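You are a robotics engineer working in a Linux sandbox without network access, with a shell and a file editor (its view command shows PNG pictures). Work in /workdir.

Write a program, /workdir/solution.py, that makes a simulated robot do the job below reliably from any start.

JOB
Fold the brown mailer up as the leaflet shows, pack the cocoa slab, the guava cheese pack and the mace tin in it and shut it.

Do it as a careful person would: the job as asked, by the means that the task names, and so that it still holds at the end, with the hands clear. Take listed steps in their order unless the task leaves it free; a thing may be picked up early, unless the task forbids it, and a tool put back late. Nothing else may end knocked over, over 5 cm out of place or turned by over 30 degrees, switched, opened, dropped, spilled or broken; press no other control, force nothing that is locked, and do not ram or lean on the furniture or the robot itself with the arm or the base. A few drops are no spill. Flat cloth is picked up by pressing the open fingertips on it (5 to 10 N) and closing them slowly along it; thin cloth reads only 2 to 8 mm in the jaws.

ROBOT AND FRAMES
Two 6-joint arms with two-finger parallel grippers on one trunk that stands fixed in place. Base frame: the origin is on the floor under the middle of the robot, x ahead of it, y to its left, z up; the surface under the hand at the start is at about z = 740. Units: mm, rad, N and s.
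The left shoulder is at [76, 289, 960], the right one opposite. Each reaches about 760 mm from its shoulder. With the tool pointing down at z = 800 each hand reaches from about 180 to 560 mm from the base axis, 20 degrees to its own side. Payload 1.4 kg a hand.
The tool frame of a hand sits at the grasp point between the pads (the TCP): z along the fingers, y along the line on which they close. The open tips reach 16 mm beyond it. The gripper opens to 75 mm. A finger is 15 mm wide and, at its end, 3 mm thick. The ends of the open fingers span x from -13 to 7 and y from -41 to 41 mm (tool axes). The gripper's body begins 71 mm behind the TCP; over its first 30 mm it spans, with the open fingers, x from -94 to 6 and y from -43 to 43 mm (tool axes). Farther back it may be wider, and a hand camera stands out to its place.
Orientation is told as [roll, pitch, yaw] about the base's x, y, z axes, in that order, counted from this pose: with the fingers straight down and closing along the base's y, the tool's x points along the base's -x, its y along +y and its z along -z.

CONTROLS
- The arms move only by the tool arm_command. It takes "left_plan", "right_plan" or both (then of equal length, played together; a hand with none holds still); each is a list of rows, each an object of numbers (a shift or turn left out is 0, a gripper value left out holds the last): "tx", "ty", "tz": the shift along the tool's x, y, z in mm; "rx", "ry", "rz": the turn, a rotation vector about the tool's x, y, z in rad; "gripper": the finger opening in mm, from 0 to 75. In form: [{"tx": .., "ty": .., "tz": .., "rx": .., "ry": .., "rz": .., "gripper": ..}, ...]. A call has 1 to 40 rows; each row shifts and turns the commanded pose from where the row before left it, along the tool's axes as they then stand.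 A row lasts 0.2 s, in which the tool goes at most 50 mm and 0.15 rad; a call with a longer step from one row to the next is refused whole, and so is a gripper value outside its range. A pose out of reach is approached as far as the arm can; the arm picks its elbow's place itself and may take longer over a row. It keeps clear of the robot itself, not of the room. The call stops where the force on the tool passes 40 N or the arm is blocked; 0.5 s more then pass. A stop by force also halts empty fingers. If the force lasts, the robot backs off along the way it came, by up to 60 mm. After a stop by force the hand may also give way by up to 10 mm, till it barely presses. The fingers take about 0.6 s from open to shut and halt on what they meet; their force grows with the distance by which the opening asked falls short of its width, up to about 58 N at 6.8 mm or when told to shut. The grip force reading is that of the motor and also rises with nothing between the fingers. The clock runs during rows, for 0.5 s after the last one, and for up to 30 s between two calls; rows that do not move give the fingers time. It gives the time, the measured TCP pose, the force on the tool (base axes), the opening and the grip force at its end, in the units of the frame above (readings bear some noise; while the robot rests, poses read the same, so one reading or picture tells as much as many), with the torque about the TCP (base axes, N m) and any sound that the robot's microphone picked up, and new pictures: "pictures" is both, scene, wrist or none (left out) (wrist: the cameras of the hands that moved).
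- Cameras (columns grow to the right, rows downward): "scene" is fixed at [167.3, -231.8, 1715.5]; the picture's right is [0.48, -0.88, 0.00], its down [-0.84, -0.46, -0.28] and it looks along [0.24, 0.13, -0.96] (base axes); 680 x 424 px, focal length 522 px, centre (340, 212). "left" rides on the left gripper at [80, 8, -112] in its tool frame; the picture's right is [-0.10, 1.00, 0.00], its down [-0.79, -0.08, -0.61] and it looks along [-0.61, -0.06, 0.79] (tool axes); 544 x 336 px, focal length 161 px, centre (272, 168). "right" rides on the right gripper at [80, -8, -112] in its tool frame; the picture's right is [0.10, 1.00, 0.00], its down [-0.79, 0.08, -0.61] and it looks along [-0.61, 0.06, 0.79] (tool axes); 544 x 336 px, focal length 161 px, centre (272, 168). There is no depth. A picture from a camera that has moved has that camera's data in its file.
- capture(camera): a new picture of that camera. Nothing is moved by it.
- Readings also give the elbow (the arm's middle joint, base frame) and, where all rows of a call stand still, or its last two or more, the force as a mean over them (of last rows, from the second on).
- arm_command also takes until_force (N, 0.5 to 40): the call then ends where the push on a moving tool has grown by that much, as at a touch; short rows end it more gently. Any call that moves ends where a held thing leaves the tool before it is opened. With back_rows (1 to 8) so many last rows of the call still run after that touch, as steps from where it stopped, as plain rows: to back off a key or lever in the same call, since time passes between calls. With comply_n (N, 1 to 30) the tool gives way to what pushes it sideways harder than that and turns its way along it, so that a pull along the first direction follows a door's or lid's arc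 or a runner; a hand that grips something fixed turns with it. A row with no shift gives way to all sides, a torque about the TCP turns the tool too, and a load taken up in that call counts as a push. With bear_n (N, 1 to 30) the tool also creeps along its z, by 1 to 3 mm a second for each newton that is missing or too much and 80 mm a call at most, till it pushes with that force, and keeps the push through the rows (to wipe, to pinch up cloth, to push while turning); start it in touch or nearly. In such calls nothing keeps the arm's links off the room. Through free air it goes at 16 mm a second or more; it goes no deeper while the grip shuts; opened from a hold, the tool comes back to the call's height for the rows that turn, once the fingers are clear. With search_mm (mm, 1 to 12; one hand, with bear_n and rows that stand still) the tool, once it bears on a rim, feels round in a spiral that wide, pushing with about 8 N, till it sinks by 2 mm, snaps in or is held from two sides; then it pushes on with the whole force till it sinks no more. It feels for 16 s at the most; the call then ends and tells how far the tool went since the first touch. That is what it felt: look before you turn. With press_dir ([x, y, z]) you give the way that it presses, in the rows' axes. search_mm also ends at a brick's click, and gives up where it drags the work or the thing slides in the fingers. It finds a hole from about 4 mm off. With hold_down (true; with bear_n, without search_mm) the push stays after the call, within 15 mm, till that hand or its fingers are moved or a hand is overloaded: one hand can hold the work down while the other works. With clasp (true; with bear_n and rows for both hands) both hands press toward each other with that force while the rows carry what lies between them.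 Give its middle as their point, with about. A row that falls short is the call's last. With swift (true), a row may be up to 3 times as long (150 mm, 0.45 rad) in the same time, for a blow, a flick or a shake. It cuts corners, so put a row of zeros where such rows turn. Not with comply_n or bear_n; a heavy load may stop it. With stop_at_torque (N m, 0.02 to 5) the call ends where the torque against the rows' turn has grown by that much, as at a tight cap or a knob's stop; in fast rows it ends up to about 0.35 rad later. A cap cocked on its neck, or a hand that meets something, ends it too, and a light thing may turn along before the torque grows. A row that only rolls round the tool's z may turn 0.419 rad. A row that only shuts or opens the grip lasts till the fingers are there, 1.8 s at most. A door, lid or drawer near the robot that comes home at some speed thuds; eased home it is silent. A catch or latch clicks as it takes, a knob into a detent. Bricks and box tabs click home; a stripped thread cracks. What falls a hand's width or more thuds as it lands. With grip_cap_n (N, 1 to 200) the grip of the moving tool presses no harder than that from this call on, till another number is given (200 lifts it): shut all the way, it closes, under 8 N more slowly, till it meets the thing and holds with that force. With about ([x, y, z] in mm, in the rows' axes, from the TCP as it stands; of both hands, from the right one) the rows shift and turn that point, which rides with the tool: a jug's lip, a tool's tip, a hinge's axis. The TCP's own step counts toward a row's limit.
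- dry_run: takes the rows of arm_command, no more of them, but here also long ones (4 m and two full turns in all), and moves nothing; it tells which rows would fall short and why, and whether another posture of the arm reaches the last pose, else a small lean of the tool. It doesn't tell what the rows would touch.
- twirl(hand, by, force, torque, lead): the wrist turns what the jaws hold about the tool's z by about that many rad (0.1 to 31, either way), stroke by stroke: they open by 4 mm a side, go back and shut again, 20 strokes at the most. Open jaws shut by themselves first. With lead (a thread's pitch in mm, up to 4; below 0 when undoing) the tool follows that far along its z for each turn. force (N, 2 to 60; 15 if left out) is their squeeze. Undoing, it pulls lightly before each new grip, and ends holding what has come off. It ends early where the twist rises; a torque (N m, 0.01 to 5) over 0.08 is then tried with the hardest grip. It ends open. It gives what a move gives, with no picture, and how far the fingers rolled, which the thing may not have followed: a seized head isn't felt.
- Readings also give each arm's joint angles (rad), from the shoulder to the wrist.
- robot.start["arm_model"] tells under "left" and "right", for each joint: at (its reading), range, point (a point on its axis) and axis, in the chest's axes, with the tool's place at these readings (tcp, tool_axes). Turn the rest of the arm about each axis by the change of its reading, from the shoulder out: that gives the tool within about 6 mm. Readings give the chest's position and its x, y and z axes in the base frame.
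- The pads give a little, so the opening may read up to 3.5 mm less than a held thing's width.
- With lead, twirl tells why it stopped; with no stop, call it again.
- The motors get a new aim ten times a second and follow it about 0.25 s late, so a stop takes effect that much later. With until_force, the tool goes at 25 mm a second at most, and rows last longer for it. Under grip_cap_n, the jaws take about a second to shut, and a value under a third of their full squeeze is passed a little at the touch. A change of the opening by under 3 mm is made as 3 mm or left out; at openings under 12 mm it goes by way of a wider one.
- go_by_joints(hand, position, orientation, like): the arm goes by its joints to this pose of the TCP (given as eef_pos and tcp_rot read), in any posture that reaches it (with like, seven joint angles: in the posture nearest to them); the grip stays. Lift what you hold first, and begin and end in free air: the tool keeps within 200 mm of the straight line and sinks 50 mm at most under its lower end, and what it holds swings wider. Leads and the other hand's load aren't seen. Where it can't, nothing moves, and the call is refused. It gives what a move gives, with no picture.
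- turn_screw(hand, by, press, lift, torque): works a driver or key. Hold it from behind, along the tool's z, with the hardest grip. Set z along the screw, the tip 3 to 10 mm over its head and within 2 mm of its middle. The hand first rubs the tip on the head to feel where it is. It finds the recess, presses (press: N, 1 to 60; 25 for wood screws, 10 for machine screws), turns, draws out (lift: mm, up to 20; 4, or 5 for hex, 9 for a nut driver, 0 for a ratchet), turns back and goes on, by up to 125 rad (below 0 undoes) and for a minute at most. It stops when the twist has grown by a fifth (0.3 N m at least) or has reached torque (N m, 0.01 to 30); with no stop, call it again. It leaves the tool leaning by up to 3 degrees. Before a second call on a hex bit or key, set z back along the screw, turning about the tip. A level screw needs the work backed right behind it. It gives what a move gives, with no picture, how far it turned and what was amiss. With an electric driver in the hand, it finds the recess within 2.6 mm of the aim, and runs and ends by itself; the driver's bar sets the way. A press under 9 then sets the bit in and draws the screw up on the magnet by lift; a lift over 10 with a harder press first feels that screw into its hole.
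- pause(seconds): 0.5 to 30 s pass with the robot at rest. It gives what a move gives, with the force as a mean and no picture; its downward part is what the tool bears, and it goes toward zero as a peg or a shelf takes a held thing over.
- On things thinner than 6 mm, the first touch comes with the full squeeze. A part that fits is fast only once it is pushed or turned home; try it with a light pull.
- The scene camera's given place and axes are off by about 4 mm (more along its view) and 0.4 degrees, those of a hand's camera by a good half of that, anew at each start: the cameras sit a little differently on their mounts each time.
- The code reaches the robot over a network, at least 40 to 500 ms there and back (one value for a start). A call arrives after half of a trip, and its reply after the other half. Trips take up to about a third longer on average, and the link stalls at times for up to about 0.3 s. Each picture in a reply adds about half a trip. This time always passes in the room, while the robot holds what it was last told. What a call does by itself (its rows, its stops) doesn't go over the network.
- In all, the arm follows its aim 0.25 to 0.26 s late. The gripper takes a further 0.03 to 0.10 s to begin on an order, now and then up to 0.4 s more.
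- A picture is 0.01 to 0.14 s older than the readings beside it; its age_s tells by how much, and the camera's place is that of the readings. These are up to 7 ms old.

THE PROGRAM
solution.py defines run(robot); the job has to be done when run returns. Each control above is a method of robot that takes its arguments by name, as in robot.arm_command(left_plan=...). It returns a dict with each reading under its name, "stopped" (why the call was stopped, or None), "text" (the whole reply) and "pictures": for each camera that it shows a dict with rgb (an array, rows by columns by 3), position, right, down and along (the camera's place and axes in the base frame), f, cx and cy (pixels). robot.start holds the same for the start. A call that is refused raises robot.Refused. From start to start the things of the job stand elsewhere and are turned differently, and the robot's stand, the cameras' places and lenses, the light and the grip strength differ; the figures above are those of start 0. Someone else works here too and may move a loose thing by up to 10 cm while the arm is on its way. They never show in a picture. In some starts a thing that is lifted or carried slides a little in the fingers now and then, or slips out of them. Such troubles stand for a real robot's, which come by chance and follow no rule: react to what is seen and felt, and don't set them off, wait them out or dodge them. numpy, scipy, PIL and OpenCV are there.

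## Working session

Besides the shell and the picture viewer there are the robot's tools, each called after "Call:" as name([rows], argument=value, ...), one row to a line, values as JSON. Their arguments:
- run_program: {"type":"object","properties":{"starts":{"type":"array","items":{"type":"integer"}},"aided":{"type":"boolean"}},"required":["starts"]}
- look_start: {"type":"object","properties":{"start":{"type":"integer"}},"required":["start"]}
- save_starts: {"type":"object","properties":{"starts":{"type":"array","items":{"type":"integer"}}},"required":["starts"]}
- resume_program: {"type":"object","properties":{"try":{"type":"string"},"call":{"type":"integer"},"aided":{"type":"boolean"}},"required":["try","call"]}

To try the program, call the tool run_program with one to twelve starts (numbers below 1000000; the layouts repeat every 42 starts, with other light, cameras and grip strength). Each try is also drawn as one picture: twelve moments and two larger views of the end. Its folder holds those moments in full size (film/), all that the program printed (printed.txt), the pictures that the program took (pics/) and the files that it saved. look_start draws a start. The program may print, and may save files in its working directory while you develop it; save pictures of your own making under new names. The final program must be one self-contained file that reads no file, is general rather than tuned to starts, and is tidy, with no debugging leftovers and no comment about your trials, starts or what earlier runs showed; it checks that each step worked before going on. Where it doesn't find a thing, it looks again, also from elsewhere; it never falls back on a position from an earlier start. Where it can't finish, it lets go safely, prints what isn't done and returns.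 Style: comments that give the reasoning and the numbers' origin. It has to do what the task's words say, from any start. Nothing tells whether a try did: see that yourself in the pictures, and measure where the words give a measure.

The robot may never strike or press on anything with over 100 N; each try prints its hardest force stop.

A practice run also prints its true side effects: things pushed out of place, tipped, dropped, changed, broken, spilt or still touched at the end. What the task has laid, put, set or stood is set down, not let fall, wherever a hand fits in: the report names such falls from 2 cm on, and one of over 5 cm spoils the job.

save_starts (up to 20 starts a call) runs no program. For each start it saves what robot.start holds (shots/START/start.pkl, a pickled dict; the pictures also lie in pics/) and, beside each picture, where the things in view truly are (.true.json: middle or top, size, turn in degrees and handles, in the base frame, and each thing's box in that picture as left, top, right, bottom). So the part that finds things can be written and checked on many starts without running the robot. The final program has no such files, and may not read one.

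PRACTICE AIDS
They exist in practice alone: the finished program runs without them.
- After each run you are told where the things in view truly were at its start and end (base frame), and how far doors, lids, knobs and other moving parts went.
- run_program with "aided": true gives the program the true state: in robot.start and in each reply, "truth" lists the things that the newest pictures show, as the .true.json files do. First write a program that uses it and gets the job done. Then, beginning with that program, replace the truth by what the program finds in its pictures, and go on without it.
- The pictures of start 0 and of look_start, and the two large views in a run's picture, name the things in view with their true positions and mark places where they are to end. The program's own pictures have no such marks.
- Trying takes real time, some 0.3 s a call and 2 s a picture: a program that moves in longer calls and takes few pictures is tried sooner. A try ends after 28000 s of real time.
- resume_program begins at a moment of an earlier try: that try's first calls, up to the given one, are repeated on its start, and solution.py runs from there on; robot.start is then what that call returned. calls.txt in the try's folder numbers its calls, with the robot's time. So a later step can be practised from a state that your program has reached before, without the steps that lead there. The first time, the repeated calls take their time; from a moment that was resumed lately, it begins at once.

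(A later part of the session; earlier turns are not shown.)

Call:
run_program(starts=[1,3,6,8,28,29,36,39], aided=true)

```text
start 1: the program ran to its end; ended at 1114 s after 426 calls; force stops 0; side effects: none; picture: runs/082_start1/film.png
truly, at the start (base frame, mm): brown mailer middle [451.0, -135.0, 741.0], turned -67.0 degrees; cocoa slab middle [532.0, 126.0, 748.0], turned 18.0 degrees; brown mailer inside top [455.0, -133.0, 743.0], turned -67.0 degrees; guava cheese pack middle [312.0, 153.0, 748.0], turned -74.0 degrees; mace tin middle [382.0, -506.0, 748.0], turned -3.0 degrees; brown mailer front wall middle [374.0, -167.0, 741.0], turned to 0.0 degrees (shut 90.0, open 0.0); brown mailer right front ear middle [415.0, -261.0, 741.0], turned to -0.0 degrees (shut 90.0, open 0.0); brown mailer left front ear middle [336.0, -72.0, 741.0], turned to -0.0 degrees (shut 90.0, open 0.0); brown mailer right outer wall middle [496.0, -242.0, 741.0], turned to -0.0 degrees (shut 90.0, open 0.0); brown mailer right wall top middle [510.0, -275.0, 741.0], turned to -0.0 degrees (shut 90.0, open 0.0); brown mailer right inner wall middle [523.0, -307.0, 741.0], turned to -0.0 degrees (shut 90.0, open 0.0); brown mailer left outer wall middle [407.0, -28.0, 741.0], turned to -0.0 degrees (shut 90.0, open 0.0); brown mailer back wall middle [529.0, -102.0, 741.0], turned to -0.0 degrees (shut 90.0, open 0.0); brown mailer right back ear middle [567.0, -198.0, 741.0], turned to 0.0 degrees (shut 90.0, open 0.0); brown mailer left wall top middle [393.0, 5.0, 741.0], turned to -0.0 degrees (shut 90.0, open 0.0); brown mailer left inner wall middle [380.0, 38.0, 741.0], turned to -0.0 degrees (shut 90.0, open 0.0)
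truly, at the end (base frame, mm): brown mailer middle [412.0, 8.0, 741.0], turned -92.0 degrees; brown mailer left wall top middle [414.0, 89.0, 807.0], turned to 88.3 degrees (shut 90.0, open 0.0); brown mailer right wall top middle [409.0, -72.0, 807.0], turned to 89.1 degrees (shut 90.0, open 0.0); brown mailer left outer wall middle [415.0, 92.0, 774.0], turned to 89.6 degrees (shut 90.0, open 0.0); brown mailer left inner wall middle [414.0, 85.0, 775.0], turned to 91.1 degrees (shut 90.0, open 0.0); brown mailer right outer wall middle [408.0, -75.0, 774.0], turned to 89.6 degrees (shut 90.0, open 0.0); brown mailer right inner wall middle [409.0, -68.0, 775.0], turned to 90.3 degrees (shut 90.0, open 0.0); brown mailer lid middle [412.0, 8.0, 804.0], turned to 91.5 degrees (shut 90.0, open 0.0); brown mailer front wall middle [360.0, 10.0, 774.0], turned to 89.2 degrees (shut 90.0, open 0.0); brown mailer back wall middle [462.0, 7.0, 774.0], turned to 91.2 degrees (shut 90.0, open 0.0)
truly, parts that move: brown mailer front wall turns from 90 (shut) to 0 (open) degrees: 0 at the start, 0 to 155.6 on the way, 89.2 at the end; brown mailer right front ear turns from 90 (shut) to 0 (open) degrees: -0 at the start, -60.6 to 142.5 on the way, 89.4 at the end; brown mailer left front ear turns from 90 (shut) to 0 (open) degrees: -0 at the start, -60.6 to 139.3 on the way, 89.4 at the end; brown mailer right outer wall turns from 90 (shut) to 0 (open) degrees: -0 at the start, -0 to 90.4 on the way, 89.6 at the end; brown mailer right wall top turns from 90 (shut) to 0 (open) degrees: -0 at the start, -0 to 99 on the way, 89.1 at the end; brown mailer right inner wall turns from 90 (shut) to 0 (open) degrees: -0 at the start, -0 to 110.5 on the way, 90.3 at the end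; brown mailer left outer wall turns from 90 (shut) to 0 (open) degrees: -0 at the start, -0 to 90.4 on the way, 89.6 at the end; brown mailer back wall turns from 90 (shut) to 0 (open) degrees: -0 at the start, -0 to 148.3 on the way, 91.2 at the end
   404 insist/tuck/follow STOP row 2 (right hand): the held thing left the tool; the commanded pose is
0@0[] 1@46[0,1,1] 2@66[3] 3@123[2] 4@151[2] 5@186[1] 6@195[1,1,1,1] 7@251[1,1,1] 8@299[1] 9@313[1] 10@327[1] 11@341[1] 12@358[1] 13@375[1,1] DONE n=426 1112s real 1611s

start 3: the program ran to its end; ended at 90 s after 51 calls; force stops 0; side effects: none; picture: runs/082_start3/film.png
truly, at the start (base frame, mm): brown mailer middle [393.0, -39.0, 741.0], turned -135.0 degrees; cocoa slab middle [492.0, 321.0, 748.0], turned 96.0 degrees; brown mailer inside top [396.0, -42.0, 743.0], turned -135.0 degrees; guava cheese pack middle [613.0, 189.0, 748.0], turned 21.0 degrees; mace tin middle [626.0, -364.0, 748.0], turned -76.0 degrees; brown mailer right outer wall middle [310.0, -120.0, 741.0], turned to -0.0 degrees (shut 90.0, open 0.0); brown mailer right wall top middle [285.0, -146.0, 741.0], turned to -0.0 degrees (shut 90.0, open 0.0); brown mailer right front ear middle [262.0, -52.0, 741.0], turned to -0.0 degrees (shut 90.0, open 0.0); brown mailer right inner wall middle [260.0, -170.0, 741.0], turned to -0.0 degrees (shut 90.0, open 0.0); brown mailer right back ear middle [378.0, -170.0, 741.0], turned to 0.0 degrees (shut 90.0, open 0.0); brown mailer front wall middle [334.0, 21.0, 741.0], turned to 0.0 degrees (shut 90.0, open 0.0); brown mailer back wall middle [452.0, -99.0, 741.0], turned to -0.0 degrees (shut 90.0, open 0.0); brown mailer right lid wing middle [442.0, -224.0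, 741.0], turned to 0.0 degrees (shut 90.0, open 0.0); brown mailer lid middle [510.0, -157.0, 741.0], turned to -0.0 degrees (shut 90.0, open 0.0); brown mailer left front ear middle [407.0, 92.0, 741.0], turned to -0.0 degrees (shut 90.0, open 0.0); brown mailer left outer wall middle [475.0, 43.0, 741.0], turned to -0.0 degrees (shut 90.0, open 0.0)
truly, at the end (base frame, mm): brown mailer middle [393.0, -39.0, 741.0], turned -135.0 degrees; cocoa slab middle [492.0, 321.0, 748.0], turned 96.0 degrees; brown mailer inside top [396.0, -42.0, 743.0], turned -135.0 degrees; guava cheese pack middle [613.0, 189.0, 748.0], turned 21.0 degrees; mace tin middle [626.0, -364.0, 748.0], turned -76.0 degrees; brown mailer front wall middle [334.0, 21.0, 741.0], turned to 0.0 degrees (shut 90.0, open 0.0); brown mailer right front ear middle [262.0, -52.0, 741.0], turned to -0.0 degrees (shut 90.0, open 0.0); brown mailer tuck flap middle [565.0, -213.0, 741.0], turned to -0.0 degrees (shut 90.0, open 0.0); brown mailer right outer wall middle [310.0, -120.0, 741.0], turned to -0.0 degrees (shut 90.0, open 0.0); brown mailer right lid wing middle [442.0, -224.0, 741.0], turned to 0.0 degrees (shut 90.0, open 0.0); brown mailer left front ear middle [407.0, 92.0, 741.0], turned to -0.0 degrees (shut 90.0, open 0.0); brown mailer right wall top middle [285.0, -146.0, 741.0], turned to -0.0 degrees (shut 90.0, open 0.0); brown mailer back wall middle [452.0, -99.0, 741.0], turned to -0.0 degrees (shut 90.0, open 0.0); brown mailer left outer wall middle [475.0, 43.0, 741.0], turned to -0.0 degrees (shut 90.0, open 0.0); brown mailer right back ear middle [378.0, -170.0, 741.0], turned to 0.0 degrees (shut 90.0, open 0.0); brown mailer right inner wall middle [260.0, -170.0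, 741.0], turned to -0.0 degrees (shut 90.0, open 0.0)
truly, parts that move: brown mailer right outer wall turns from 90 (shut) to 0 (open) degrees: -0 at the start, -0 to -0 on the way, -0 at the end; brown mailer right wall top turns from 90 (shut) to 0 (open) degrees: -0 at the start, -0 to -0 on the way, -0 at the end; brown mailer right front ear turns from 90 (shut) to 0 (open) degrees: -0 at the start, -0 to -0 on the way, -0 at the end; brown mailer right inner wall turns from 90 (shut) to 0 (open) degrees: -0 at the start, -0 to -0 on the way, -0 at the end; brown mailer right back ear turns from 90 (shut) to 0 (open) degrees: 0 at the start, 0 to 0 on the way, 0 at the end; brown mailer front wall turns from 90 (shut) to 0 (open) degrees: 0 at the start, 0 to 0 on the way, 0 at the end; brown mailer back wall turns from 90 (shut) to 0 (open) degrees: -0 at the start, -0 to -0 on the way, -0 at the end; brown mailer right lid wing turns from 90 (shut) to 0 (open) degrees: 0 at the start, 0 to 0 on the way, 0 at the end
0@0[] 1@46[1] FAIL Failed the mace tin is out of reach n=51 88s real 73s

start 6: the program ran to its end; ended at 1235 s after 661 calls; force stops 0; side effects: none; picture: runs/082_start6/film.png
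truly, at the start (base frame, mm): brown mailer middle [296.0, -125.0, 741.0], turned 134.0 degrees; cocoa slab middle [415.0, 99.0, 748.0], turned 129.0 degrees; brown mailer inside top [293.0, -128.0, 743.0], turned 134.0 degrees; guava cheese pack middle [338.0, 227.0, 748.0], turned 12.0 degrees; mace tin middle [273.0, -498.0, 748.0], turned -145.0 degrees; brown mailer right front ear middle [285.0, 6.0, 741.0], turned to -0.0 degrees (shut 90.0, open 0.0); brown mailer left back ear middle [307.0, -257.0, 741.0], turned to 0.0 degrees (shut 90.0, open 0.0); brown mailer left outer wall middle [376.0, -209.0, 741.0], turned to -0.0 degrees (shut 90.0, open 0.0); brown mailer left wall top middle [401.0, -235.0, 741.0], turned to -0.0 degrees (shut 90.0, open 0.0); brown mailer right outer wall middle [216.0, -41.0, 741.0], turned to -0.0 degrees (shut 90.0, open 0.0); brown mailer right wall top middle [191.0, -16.0, 741.0], turned to -0.0 degrees (shut 90.0, open 0.0); brown mailer back wall middle [235.0, -184.0, 741.0], turned to -0.0 degrees (shut 90.0, open 0.0); brown mailer right inner wall middle [167.0, 10.0, 741.0], turned to -0.0 degrees (shut 90.0, open 0.0); brown mailer left inner wall middle [425.0, -260.0, 741.0], turned to -0.0 degrees (shut 90.0, open 0.0); brown mailer front wall middle [356.0, -68.0, 741.0], turned to 0.0 degrees (shut 90.0, open 0.0); brown mailer left lid wing middle [242.0, -309.0, 741.0], turned to 0.0 degrees (shut 90.0, open 0.0)
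truly, at the end (base frame, mm): brown mailer middle [399.0, -1.0, 741.0], turned -90.0 degrees; cocoa slab middle [458.0, 390.0, 748.0], turned -167.0 degrees; brown mailer inside top [403.0, 0.0, 743.0], turned -90.0 degrees; guava cheese pack middle [360.0, 355.0, 748.0], turned 11.0 degrees; mace tin middle [273.0, -498.0, 748.0], turned -145.0 degrees; brown mailer right front ear middle [335.0, -100.0, 772.0], turned to -33.5 degrees (shut 90.0, open 0.0); brown mailer right lid wing middle [463.0, -96.0, 856.0], turned to 0.1 degrees (shut 90.0, open 0.0); brown mailer right outer wall middle [400.0, -117.0, 742.0], turned to 0.3 degrees (shut 90.0, open 0.0); brown mailer front wall middle [347.0, -1.0, 774.0], turned to 88.5 degrees (shut 90.0, open 0.0); brown mailer right back ear middle [464.0, -101.0, 771.0], turned to -25.5 degrees (shut 90.0, open 0.0); brown mailer right inner wall middle [400.0, -187.0, 743.0], turned to 1.0 degrees (shut 90.0, open 0.0); brown mailer lid middle [463.0, 0.0, 856.0], turned to -0.1 degrees (shut 90.0, open 0.0); brown mailer back wall middle [454.0, 0.0, 774.0], turned to 84.0 degrees (shut 90.0, open 0.0); brown mailer left inner wall middle [398.0, 95.0, 811.0], turned to 69.1 degrees (shut 90.0, open 0.0); brown mailer left wall top middle [398.0, 124.0, 796.0], turned to 36.5 degrees (shut 90.0, open 0.0); brown mailer tuck flap middle [471.0, 0.0, 934.0], turned to -0.2 degrees (shut 90.0, open 0.0)
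truly, parts that move: brown mailer right front ear turns from 90 (shut) to 0 (open) degrees: -0 at the start, -60.4 to 0.1 on the way, -33.5 at the end; brown mailer left back ear turns from 90 (shut) to 0 (open) degrees: 0 at the start, -48.7 to 160 on the way, 87.9 at the end; brown mailer left outer wall turns from 90 (shut) to 0 (open) degrees: -0 at the start, -0 to 90.7 on the way, 50.9 at the end; brown mailer left wall top turns from 90 (shut) to 0 (open) degrees: -0 at the start, -0 to 75.6 on the way, 36.5 at the end; brown mailer right outer wall turns from 90 (shut) to 0 (open) degrees: -0 at the start, -0 to 6.2 on the way, 0.3 at the end; brown mailer right wall top turns from 90 (shut) to 0 (open) degrees: -0 at the start, -0 to 1.2 on the way, 1.1 at the end; brown mailer back wall turns from 90 (shut) to 0 (open) degrees: -0 at the start, -0 to 153.5 on the way, 84 at the end; brown mailer right inner wall turns from 90 (shut) to 0 (open) degrees: -0 at the start, -0 to 2.1 on the way, 1 at the end
0@0[] 1@92[0,1,1] 2@112[7] 3@205[3] 4@245[2] 5@280[1] 6@289[1, 1, 1, 6] FAIL Failed a side wall would not lock n=661 1233s real 2259s

start 8: the program ran to its end; ended at 1111 s after 466 calls; force stops 0; side effects: none; picture: runs/082_start8/film.png
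truly, at the start (base frame, mm): brown mailer middle [307.0, 55.0, 741.0], turned -107.0 degrees; cocoa slab middle [229.0, 371.0, 748.0], turned -114.0 degrees; brown mailer inside top [311.0, 53.0, 743.0], turned -107.0 degrees; guava cheese pack middle [324.0, 327.0, 748.0], turned 153.0 degrees; mace tin middle [404.0, -181.0, 748.0], turned 87.0 degrees; brown mailer right outer wall middle [273.0, -56.0, 741.0], turned to -0.0 degrees (shut 90.0, open 0.0); brown mailer right front ear middle [198.0, -19.0, 741.0], turned to -0.0 degrees (shut 90.0, open 0.0); brown mailer front wall middle [227.0, 79.0, 741.0], turned to 0.0 degrees (shut 90.0, open 0.0); brown mailer right wall top middle [263.0, -91.0, 741.0], turned to -0.0 degrees (shut 90.0, open 0.0); brown mailer right back ear middle [356.0, -68.0, 741.0], turned to 0.0 degrees (shut 90.0, open 0.0); brown mailer back wall middle [388.0, 30.0, 741.0], turned to -0.0 degrees (shut 90.0, open 0.0); brown mailer right inner wall middle [252.0, -124.0, 741.0], turned to -0.0 degrees (shut 90.0, open 0.0); brown mailer left front ear middle [258.0, 177.0, 741.0], turned to -0.0 degrees (shut 90.0, open 0.0); brown mailer left outer wall middle [341.0, 165.0, 741.0], turned to -0.0 degrees (shut 90.0, open 0.0); brown mailer left inner wall middle [362.0, 233.0, 741.0], turned to -0.0 degrees (shut 90.0, open 0.0); brown mailer left wall top middle [352.0, 200.0, 741.0], turned to -0.0 degrees (shut 90.0, open 0.0)
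truly, at the end (base frame, mm): brown mailer right wall top middle [382.0, -88.0, 807.0], turned to 85.9 degrees (shut 90.0, open 0.0); brown mailer left wall top middle [384.0, 73.0, 807.0], turned to 88.0 degrees (shut 90.0, open 0.0); brown mailer right outer wall middle [382.0, -91.0, 774.0], turned to 89.6 degrees (shut 90.0, open 0.0); brown mailer right inner wall middle [382.0, -84.0, 775.0], turned to 93.5 degrees (shut 90.0, open 0.0); brown mailer left outer wall middle [384.0, 76.0, 774.0], turned to 89.6 degrees (shut 90.0, open 0.0); brown mailer left inner wall middle [384.0, 69.0, 775.0], turned to 91.3 degrees (shut 90.0, open 0.0); brown mailer left lid wing middle [385.0, 62.0, 780.0], turned to 95.2 degrees (shut 90.0, open 0.0); brown mailer lid middle [383.0, -8.0, 804.0], turned to 91.5 degrees (shut 90.0, open 0.0); brown mailer front wall middle [331.0, -7.0, 774.0], turned to 89.2 degrees (shut 90.0, open 0.0); leaflet middle [727.0, 146.0, 873.0], turned -82.0 degrees
truly, parts that move: brown mailer right outer wall turns from 90 (shut) to 0 (open) degrees: -0 at the start, -0 to 90.4 on the way, 89.6 at the end; brown mailer right front ear turns from 90 (shut) to 0 (open) degrees: -0 at the start, -70.4 to 139.6 on the way, 89.4 at the end; brown mailer front wall turns from 90 (shut) to 0 (open) degrees: 0 at the start, 0 to 158.7 on the way, 89.2 at the end; brown mailer right wall top turns from 90 (shut) to 0 (open) degrees: -0 at the start, -0 to 87.1 on the way, 85.9 at the end; brown mailer right back ear turns from 90 (shut) to 0 (open) degrees: 0 at the start, -48.3 to 162.2 on the way, 89.4 at the end; brown mailer back wall turns from 90 (shut) to 0 (open) degrees: -0 at the start, -0 to 153.3 on the way, 91.1 at the end;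 brown mailer right inner wall turns from 90 (shut) to 0 (open) degrees: -0 at the start, -0 to 113.4 on the way, 93.5 at the end; brown mailer left front ear turns from 90 (shut) to 0 (open) degrees: -0 at the start, -70.4 to 143.4 on the way, 89.4 at the end
   1 survey/travel CLIP left  row 5: would meet the other arm; short by 18.0 mm and 0.0 rad)
   2 survey/travel/settle CLIP left  row 1: would meet the other arm; short by 6.0 mm and 0.0 rad)
0@0[] 1@47[1,1,1] 2@78[2] 3@126[2] 4@155[2] 5@190[1] 6@199[1,1,1,1] 7@290[1,1,1] 8@340[1] 9@354[1] 10@368[1] 11@382[1] 12@399[1] 13@416[1,1] DONE n=466 1110s real 1612s

start 28: the program ran to its end; ended at 855 s after 402 calls; force stops 0; side effects: none; picture: runs/082_start28/film.png
truly, at the start (base frame, mm): brown mailer middle [376.0, -84.0, 741.0], turned -105.0 degrees; cocoa slab middle [424.0, 182.0, 748.0], turned 58.0 degrees; brown mailer inside top [379.0, -85.0, 743.0], turned -105.0 degrees; guava cheese pack middle [584.0, 276.0, 748.0], turned 77.0 degrees; mace tin middle [589.0, -315.0, 748.0], turned 84.0 degrees; brown mailer right outer wall middle [346.0, -196.0, 741.0], turned to -0.0 degrees (shut 90.0, open 0.0); brown mailer right wall top middle [337.0, -230.0, 741.0], turned to -0.0 degrees (shut 90.0, open 0.0); brown mailer right back ear middle [430.0, -204.0, 741.0], turned to 0.0 degrees (shut 90.0, open 0.0); brown mailer right front ear middle [270.0, -162.0, 741.0], turned to -0.0 degrees (shut 90.0, open 0.0); brown mailer right inner wall middle [329.0, -264.0, 741.0], turned to -0.0 degrees (shut 90.0, open 0.0); brown mailer back wall middle [457.0, -105.0, 741.0], turned to -0.0 degrees (shut 90.0, open 0.0); brown mailer left front ear middle [321.0,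 37.0, 741.0], turned to -0.0 degrees (shut 90.0, open 0.0); brown mailer front wall middle [295.0, -62.0, 741.0], turned to 0.0 degrees (shut 90.0, open 0.0); brown mailer left inner wall middle [423.0, 97.0, 741.0], turned to -0.0 degrees (shut 90.0, open 0.0); brown mailer left wall top middle [414.0, 63.0, 741.0], turned to -0.0 degrees (shut 90.0, open 0.0); brown mailer left outer wall middle [405.0, 29.0, 741.0], turned to -0.0 degrees (shut 90.0, open 0.0)
truly, at the end (base frame, mm): brown mailer middle [391.0, 2.0, 741.0], turned -91.0 degrees; cocoa slab middle [404.0, 1.0, 751.0], turned -91.0 degrees; brown mailer inside top [395.0, 2.0, 743.0], turned -91.0 degrees; guava cheese pack middle [395.0, 2.0, 767.0], turned -91.0 degrees; mace tin middle [589.0, -315.0, 748.0], turned 84.0 degrees; brown mailer left lid wing middle [446.0, 97.0, 856.0], turned to 0.5 degrees (shut 90.0, open 0.0); brown mailer left wall top middle [392.0, 82.0, 807.0], turned to 89.9 degrees (shut 90.0, open 0.0); brown mailer left outer wall middle [392.0, 85.0, 774.0], turned to 89.6 degrees (shut 90.0, open 0.0); brown mailer left inner wall middle [392.0, 78.0, 775.0], turned to 89.4 degrees (shut 90.0, open 0.0); brown mailer tuck flap middle [448.0, 1.0, 935.0], turned to -0.7 degrees (shut 90.0, open 0.0); brown mailer lid middle [445.0, 1.0, 856.0], turned to -1.3 degrees (shut 90.0, open 0.0); brown mailer right lid wing middle [444.0, -95.0, 856.0], turned to 0.1 degrees (shut 90.0, open 0.0); brown mailer front wall middle [339.0, 3.0, 774.0], turned to 89.1 degrees (shut 90.0, open 0.0); brown mailer back wall middle [443.0, 1.0, 774.0], turned to 89.3 degrees (shut 90.0, open 0.0); brown mailer right wall top middle [390.0, -78.0, 807.0], turned to 88.0 degrees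 (shut 90.0, open 0.0); brown mailer right outer wall middle [390.0, -82.0, 774.0], turned to 89.6 degrees (shut 90.0, open 0.0)
truly, parts that move: brown mailer right outer wall turns from 90 (shut) to 0 (open) degrees: -0 at the start, -0 to 90.4 on the way, 89.6 at the end; brown mailer right wall top turns from 90 (shut) to 0 (open) degrees: -0 at the start, -0 to 98.6 on the way, 88 at the end; brown mailer right back ear turns from 90 (shut) to 0 (open) degrees: 0 at the start, -45.7 to 169.6 on the way, 89.5 at the end; brown mailer right front ear turns from 90 (shut) to 0 (open) degrees: -0 at the start, -51.4 to 141.4 on the way, 89.4 at the end; brown mailer right inner wall turns from 90 (shut) to 0 (open) degrees: -0 at the start, -0 to 110.6 on the way, 91.3 at the end; brown mailer back wall turns from 90 (shut) to 0 (open) degrees: -0 at the start, -0.1 to 152.7 on the way, 89.3 at the end; brown mailer left front ear turns from 90 (shut) to 0 (open) degrees: -0 at the start, -51.4 to 139.7 on the way, 89.4 at the end; brown mailer front wall turns from 90 (shut) to 0 (open) degrees: 0 at the start, 0 to 152.9 on the way, 89.1 at the end
0@0[] 1@46[0,1,1] 2@66[4] 3@132[4] 4@184[2] 5@219[1] 6@228[1,1,1,1] 7@285[1,1,1] 8@336[1] 9@350[1] 10@364[7] FAIL Failed the mace tin could not be packed n=402 854s real 1233s

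start 29: the program ran to its end; ended at 1079 s after 499 calls; force stops 0; side effects: none; picture: runs/082_start29/film.png
truly, at the start (base frame, mm): brown mailer middle [369.0, -175.0, 741.0], turned -32.0 degrees; cocoa slab middle [345.0, 351.0, 748.0], turned 69.0 degrees; brown mailer inside top [371.0, -172.0, 743.0], turned -32.0 degrees; guava cheese pack middle [394.0, 158.0, 748.0], turned -59.0 degrees; mace tin middle [324.0, -364.0, 748.0], turned 143.0 degrees; brown mailer front wall middle [325.0, -246.0, 741.0], turned to 0.0 degrees (shut 90.0, open 0.0); brown mailer left front ear middle [238.0, -191.0, 741.0], turned to -0.0 degrees (shut 90.0, open 0.0); brown mailer left outer wall middle [271.0, -114.0, 741.0], turned to -0.0 degrees (shut 90.0, open 0.0); brown mailer back wall middle [414.0, -104.0, 741.0], turned to -0.0 degrees (shut 90.0, open 0.0); brown mailer right front ear middle [412.0, -300.0, 741.0], turned to -0.0 degrees (shut 90.0, open 0.0); brown mailer right outer wall middle [467.0, -237.0, 741.0], turned to -0.0 degrees (shut 90.0, open 0.0); brown mailer left wall top middle [240.0, -95.0, 741.0], turned to -0.0 degrees (shut 90.0, open 0.0); brown mailer left back ear middle [326.0, -51.0, 741.0], turned to 0.0 degrees (shut 90.0, open 0.0); brown mailer right back ear middle [500.0, -160.0, 741.0], turned to 0.0 degrees (shut 90.0, open 0.0); brown mailer right wall top middle [498.0, -256.0, 741.0], turned to -0.0 degrees (shut 90.0, open 0.0); brown mailer left inner wall middle [210.0, -76.0, 741.0], turned to -0.0 degrees (shut 90.0, open 0.0)
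truly, at the end (base frame, mm): brown mailer middle [392.0, 7.0, 741.0], turned -89.0 degrees; brown mailer left wall top middle [391.0, 87.0, 807.0], turned to 86.6 degrees (shut 90.0, open 0.0); brown mailer right wall top middle [393.0, -73.0, 806.0], turned to 92.2 degrees (shut 90.0, open 0.0); brown mailer left outer wall middle [391.0, 90.0, 774.0], turned to 89.6 degrees (shut 90.0, open 0.0); brown mailer right outer wall middle [393.0, -77.0, 774.0], turned to 89.6 degrees (shut 90.0, open 0.0); brown mailer left inner wall middle [391.0, 83.0, 775.0], turned to 92.8 degrees (shut 90.0, open 0.0); brown mailer right inner wall middle [393.0, -70.0, 775.0], turned to 87.2 degrees (shut 90.0, open 0.0); brown mailer lid middle [393.0, 7.0, 804.0], turned to 91.5 degrees (shut 90.0, open 0.0); brown mailer front wall middle [340.0, 6.0, 774.0], turned to 89.2 degrees (shut 90.0, open 0.0); brown mailer back wall middle [443.0, 7.0, 774.0], turned to 91.1 degrees (shut 90.0, open 0.0)
truly, parts that move: brown mailer front wall turns from 90 (shut) to 0 (open) degrees: 0 at the start, 0 to 152 on the way, 89.2 at the end; brown mailer left front ear turns from 90 (shut) to 0 (open) degrees: -0 at the start, -48.2 to 140.6 on the way, 89.4 at the end; brown mailer left outer wall turns from 90 (shut) to 0 (open) degrees: -0 at the start, -0 to 90.4 on the way, 89.6 at the end; brown mailer back wall turns from 90 (shut) to 0 (open) degrees: -0 at the start, -0 to 152.4 on the way, 91.1 at the end; brown mailer right front ear turns from 90 (shut) to 0 (open) degrees: -0 at the start, -48.2 to 137.8 on the way, 89.4 at the end; brown mailer right outer wall turns from 90 (shut) to 0 (open) degrees: -0 at the start, -0 to 90.4 on the way, 89.6 at the end; brown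 mailer left wall top turns from 90 (shut) to 0 (open) degrees: -0 at the start, -0 to 98 on the way, 86.6 at the end; brown mailer left back ear turns from 90 (shut) to 0 (open) degrees: 0 at the start, -44.7 to 163.9 on the way, 89.5 at the end
   147 insist/prise_front CLIP left  row 7: would meet the robot's body; short by 6.0 mm and 0.017 rad)
   176 insist/push_front CLIP left  row 2: would meet the robot's body; short by 8.0 mm and 0.0 rad)
0@0[] 1@46[1,0,1] 2@66[5] 3@141[4] 4@200[2] 5@236[1] 6@245[1,1,1,1] 7@298[1,1,2] 8@373[1] 9@387[1] 10@401[1] 11@415[1] 12@432[1] 13@449[1,1] DONE n=499 1078s real 1563s

start 36: the program ran to its end; ended at 966 s after 514 calls; force stops 0; side effects: spice mailer left side is still touched; spice mailer left inner is still touched; picture: runs/082_start36/film.png
truly, at the start (base frame, mm): brown mailer middle [269.0, -56.0, 741.0], turned -138.0 degrees; cocoa slab middle [241.0, 285.0, 748.0], turned -178.0 degrees; brown mailer inside top [271.0, -59.0, 743.0], turned -138.0 degrees; guava cheese pack middle [378.0, 276.0, 748.0], turned 177.0 degrees; mace tin middle [264.0, -390.0, 748.0], turned 46.0 degrees; brown mailer lid middle [379.0, -180.0, 741.0], turned to -0.0 degrees (shut 90.0, open 0.0); brown mailer back wall middle [324.0, -119.0, 741.0], turned to -0.0 degrees (shut 90.0, open 0.0); brown mailer right lid wing middle [307.0, -244.0, 741.0], turned to 0.0 degrees (shut 90.0, open 0.0); brown mailer left lid wing middle [451.0, -116.0, 741.0], turned to 0.0 degrees (shut 90.0, open 0.0); brown mailer tuck flap middle [431.0, -239.0, 741.0], turned to -0.0 degrees (shut 90.0, open 0.0); brown mailer right back ear middle [247.0, -186.0, 741.0], turned to 0.0 degrees (shut 90.0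, open 0.0); brown mailer left back ear middle [400.0, -49.0, 741.0], turned to 0.0 degrees (shut 90.0, open 0.0); brown mailer left front ear middle [290.0, 74.0, 741.0], turned to -0.0 degrees (shut 90.0, open 0.0); brown mailer left inner wall middle [408.0, 68.0, 741.0], turned to -0.0 degrees (shut 90.0, open 0.0); brown mailer left wall top middle [382.0, 45.0, 741.0], turned to -0.0 degrees (shut 90.0, open 0.0); brown mailer left outer wall middle [355.0, 21.0, 741.0], turned to -0.0 degrees (shut 90.0, open 0.0)
truly, at the end (base frame, mm): brown mailer middle [356.0, 101.0, 950.0], turned -91.0 degrees; cocoa slab middle [368.0, 393.0, 748.0], turned -162.0 degrees; brown mailer inside top [360.0, 100.0, 949.0], turned -91.0 degrees; guava cheese pack middle [462.0, 353.0, 748.0], turned -172.0 degrees; mace tin middle [360.0, -358.0, 748.0], turned -12.0 degrees; brown mailer left outer wall middle [379.0, 177.0, 909.0], turned to 90.3 degrees (shut 90.0, open 0.0); brown mailer left inner wall middle [382.0, 175.0, 915.0], turned to 118.0 degrees (shut 90.0, open 0.0); brown mailer left front ear middle [356.0, 191.0, 928.0], turned to 89.8 degrees (shut 90.0, open 0.0); brown mailer left wall top middle [403.0, 192.0, 929.0], turned to 61.7 degrees (shut 90.0, open 0.0); brown mailer front wall middle [338.0, 144.0, 994.0], turned to 83.3 degrees (shut 90.0, open 0.0); brown mailer back wall middle [418.0, 90.0, 939.0], turned to 83.0 degrees (shut 90.0, open 0.0); brown mailer left lid wing middle [481.0, 196.0, 912.0], turned to 6.6 degrees (shut 90.0, open 0.0); brown mailer lid middle [482.0, 126.0, 977.0], turned to -0.5 degrees (shut 90.0, open 0.0); brown mailer right front ear middle [327.0, 77.0, 1067.0], turned to -31.5 degrees (shut 90.0, open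 0.0); brown mailer right back ear middle [423.0, 12.0, 1002.0], turned to -26.9 degrees (shut 90.0, open 0.0); brown mailer right outer wall middle [343.0, 13.0, 1018.0], turned to -31.7 degrees (shut 90.0, open 0.0)
truly, parts that move: brown mailer lid turns from 90 (shut) to 0 (open) degrees: -0 at the start, -6.9 to 10.1 on the way, -0.5 at the end; brown mailer back wall turns from 90 (shut) to 0 (open) degrees: -0 at the start, -0 to 153.8 on the way, 83 at the end; brown mailer right lid wing turns from 90 (shut) to 0 (open) degrees: 0 at the start, 0 to 0.9 on the way, 0.1 at the end; brown mailer left lid wing turns from 90 (shut) to 0 (open) degrees: 0 at the start, 0 to 6.6 on the way, 6.6 at the end; brown mailer tuck flap turns from 90 (shut) to 0 (open) degrees: -0 at the start, -0 to -0 on the way, 0 at the end; brown mailer right back ear turns from 90 (shut) to 0 (open) degrees: 0 at the start, -49.8 to 1.4 on the way, -26.9 at the end; brown mailer left back ear turns from 90 (shut) to 0 (open) degrees: 0 at the start, -49.8 to 163.1 on the way, 89.8 at the end; brown mailer left front ear turns from 90 (shut) to 0 (open) degrees: -0 at the start, -57.1 to 138.6 on the way, 89.8 at the end
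   194 insist/prise_front CLIP right row 5: would meet the robot's body; short by 7.0 mm and 0.035 rad)
   465 lock_side/squeeze_side/stroke_side STOP row 4 (left hand): the held thing left the tool; the commanded pose is 
0@0[] 1@92[1,1,1] 2@122[4] 3@188[5] 4@252[2] 5@288[1] 6@297[1, 1, 1, 4] FAIL Failed the mailer is not to be seen n=514 964s real 1602s

start 39: the program ran to its end; ended at 971 s after 431 calls; force stops 0; side effects: none; picture: runs/082_start39/film.png
truly, at the start (base frame, mm): brown mailer middle [384.0, -102.0, 741.0], turned 91.0 degrees; cocoa slab middle [400.0, 170.0, 748.0], turned -119.0 degrees; brown mailer inside top [380.0, -102.0, 743.0], turned 91.0 degrees; guava cheese pack middle [523.0, 63.0, 748.0], turned -173.0 degrees; mace tin middle [407.0, -417.0, 748.0], turned -161.0 degrees; brown mailer left back ear middle [304.0, -207.0, 741.0], turned to 0.0 degrees (shut 90.0, open 0.0); brown mailer right back ear middle [299.0, -2.0, 741.0], turned to 0.0 degrees (shut 90.0, open 0.0); brown mailer left outer wall middle [387.0, -218.0, 741.0], turned to -0.0 degrees (shut 90.0, open 0.0); brown mailer left wall top middle [388.0, -254.0, 741.0], turned to -0.0 degrees (shut 90.0, open 0.0); brown mailer right lid wing middle [216.0, -10.0, 741.0], turned to 0.0 degrees (shut 90.0, open 0.0); brown mailer left inner wall middle [389.0, -289.0, 741.0], turned to -0.0 degrees (shut 90.0, open 0.0); brown mailer left lid wing middle [220.0, -202.0, 741.0], turned to 0.0 degrees (shut 90.0, open 0.0); brown mailer right wall top middle [380.0, 50.0, 741.0], turned to -0.0 degrees (shut 90.0, open 0.0); brown mailer right outer wall middle [381.0, 14.0, 741.0], turned to -0.0 degrees (shut 90.0, open 0.0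); brown mailer right inner wall middle [379.0, 85.0, 741.0], turned to -0.0 degrees (shut 90.0, open 0.0); brown mailer back wall middle [300.0, -104.0, 741.0], turned to -0.0 degrees (shut 90.0, open 0.0)
truly, at the end (base frame, mm): brown mailer middle [417.0, 116.0, 741.0], turned -102.0 degrees; cocoa slab middle [361.0, 353.0, 748.0], turned -169.0 degrees; brown mailer inside top [421.0, 115.0, 743.0], turned -102.0 degrees; guava cheese pack middle [460.0, 392.0, 748.0], turned -167.0 degrees; mace tin middle [407.0, -417.0, 748.0], turned -161.0 degrees; brown mailer left wall top middle [433.0, 194.0, 807.0], turned to 86.0 degrees (shut 90.0, open 0.0); brown mailer left inner wall middle [433.0, 190.0, 775.0], turned to 93.4 degrees (shut 90.0, open 0.0); brown mailer left outer wall middle [434.0, 197.0, 774.0], turned to 89.6 degrees (shut 90.0, open 0.0); brown mailer front wall middle [366.0, 126.0, 774.0], turned to 89.1 degrees (shut 90.0, open 0.0); brown mailer left lid wing middle [488.0, 198.0, 856.0], turned to 0.5 degrees (shut 90.0, open 0.0); brown mailer lid middle [468.0, 105.0, 856.0], turned to 0.1 degrees (shut 90.0, open 0.0); brown mailer back wall middle [467.0, 105.0, 774.0], turned to 89.4 degrees (shut 90.0, open 0.0); brown mailer tuck flap middle [469.0, 104.0, 935.0], turned to -0.6 degrees (shut 90.0, open 0.0); brown mailer right front ear middle [371.0, 42.0, 773.0], turned to 85.2 degrees (shut 90.0, open 0.0); brown mailer right inner wall middle [397.0, 24.0, 804.0], turned to 63.7 degrees (shut 90.0, open 0.0); brown mailer right back ear middle [428.0, 31.0, 773.0], turned to 90.0 degrees (shut 90.0, open 0.0)
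truly, parts that move: brown mailer left back ear turns from 90 (shut) to 0 (open) degrees: 0 at the start, -46.2 to 155.1 on the way, 89.4 at the end; brown mailer right back ear turns from 90 (shut) to 0 (open) degrees: 0 at the start, -46.2 to 166.5 on the way, 90 at the end; brown mailer left outer wall turns from 90 (shut) to 0 (open) degrees: -0 at the start, -0 to 90.4 on the way, 89.6 at the end; brown mailer left wall top turns from 90 (shut) to 0 (open) degrees: -0 at the start, -0 to 99.1 on the way, 86 at the end; brown mailer right lid wing turns from 90 (shut) to 0 (open) degrees: 0 at the start, -1.4 to 0.5 on the way, -1.4 at the end; brown mailer left inner wall turns from 90 (shut) to 0 (open) degrees: -0 at the start, -0 to 110.3 on the way, 93.4 at the end; brown mailer left lid wing turns from 90 (shut) to 0 (open) degrees: 0 at the start, 0 to 0.6 on the way, 0.5 at the end; brown mailer right wall top turns from 90 (shut) to 0 (open) degrees: -0 at the start, -0 to 97.9 on the way, 54.7 at the end
   348 lock_side/squeeze_side/stroke_side STOP row 3 (right hand): the held thing left the tool; the commanded pose is
0@0[] 1@46[0,1,1] 2@66[9] 3@177[2] 4@205[2] 5@240[1] 6@249[1,1,1,1] 7@302[1, 1, 6] FAIL Failed a side wall would not lock n=431 968s real 1410s
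```

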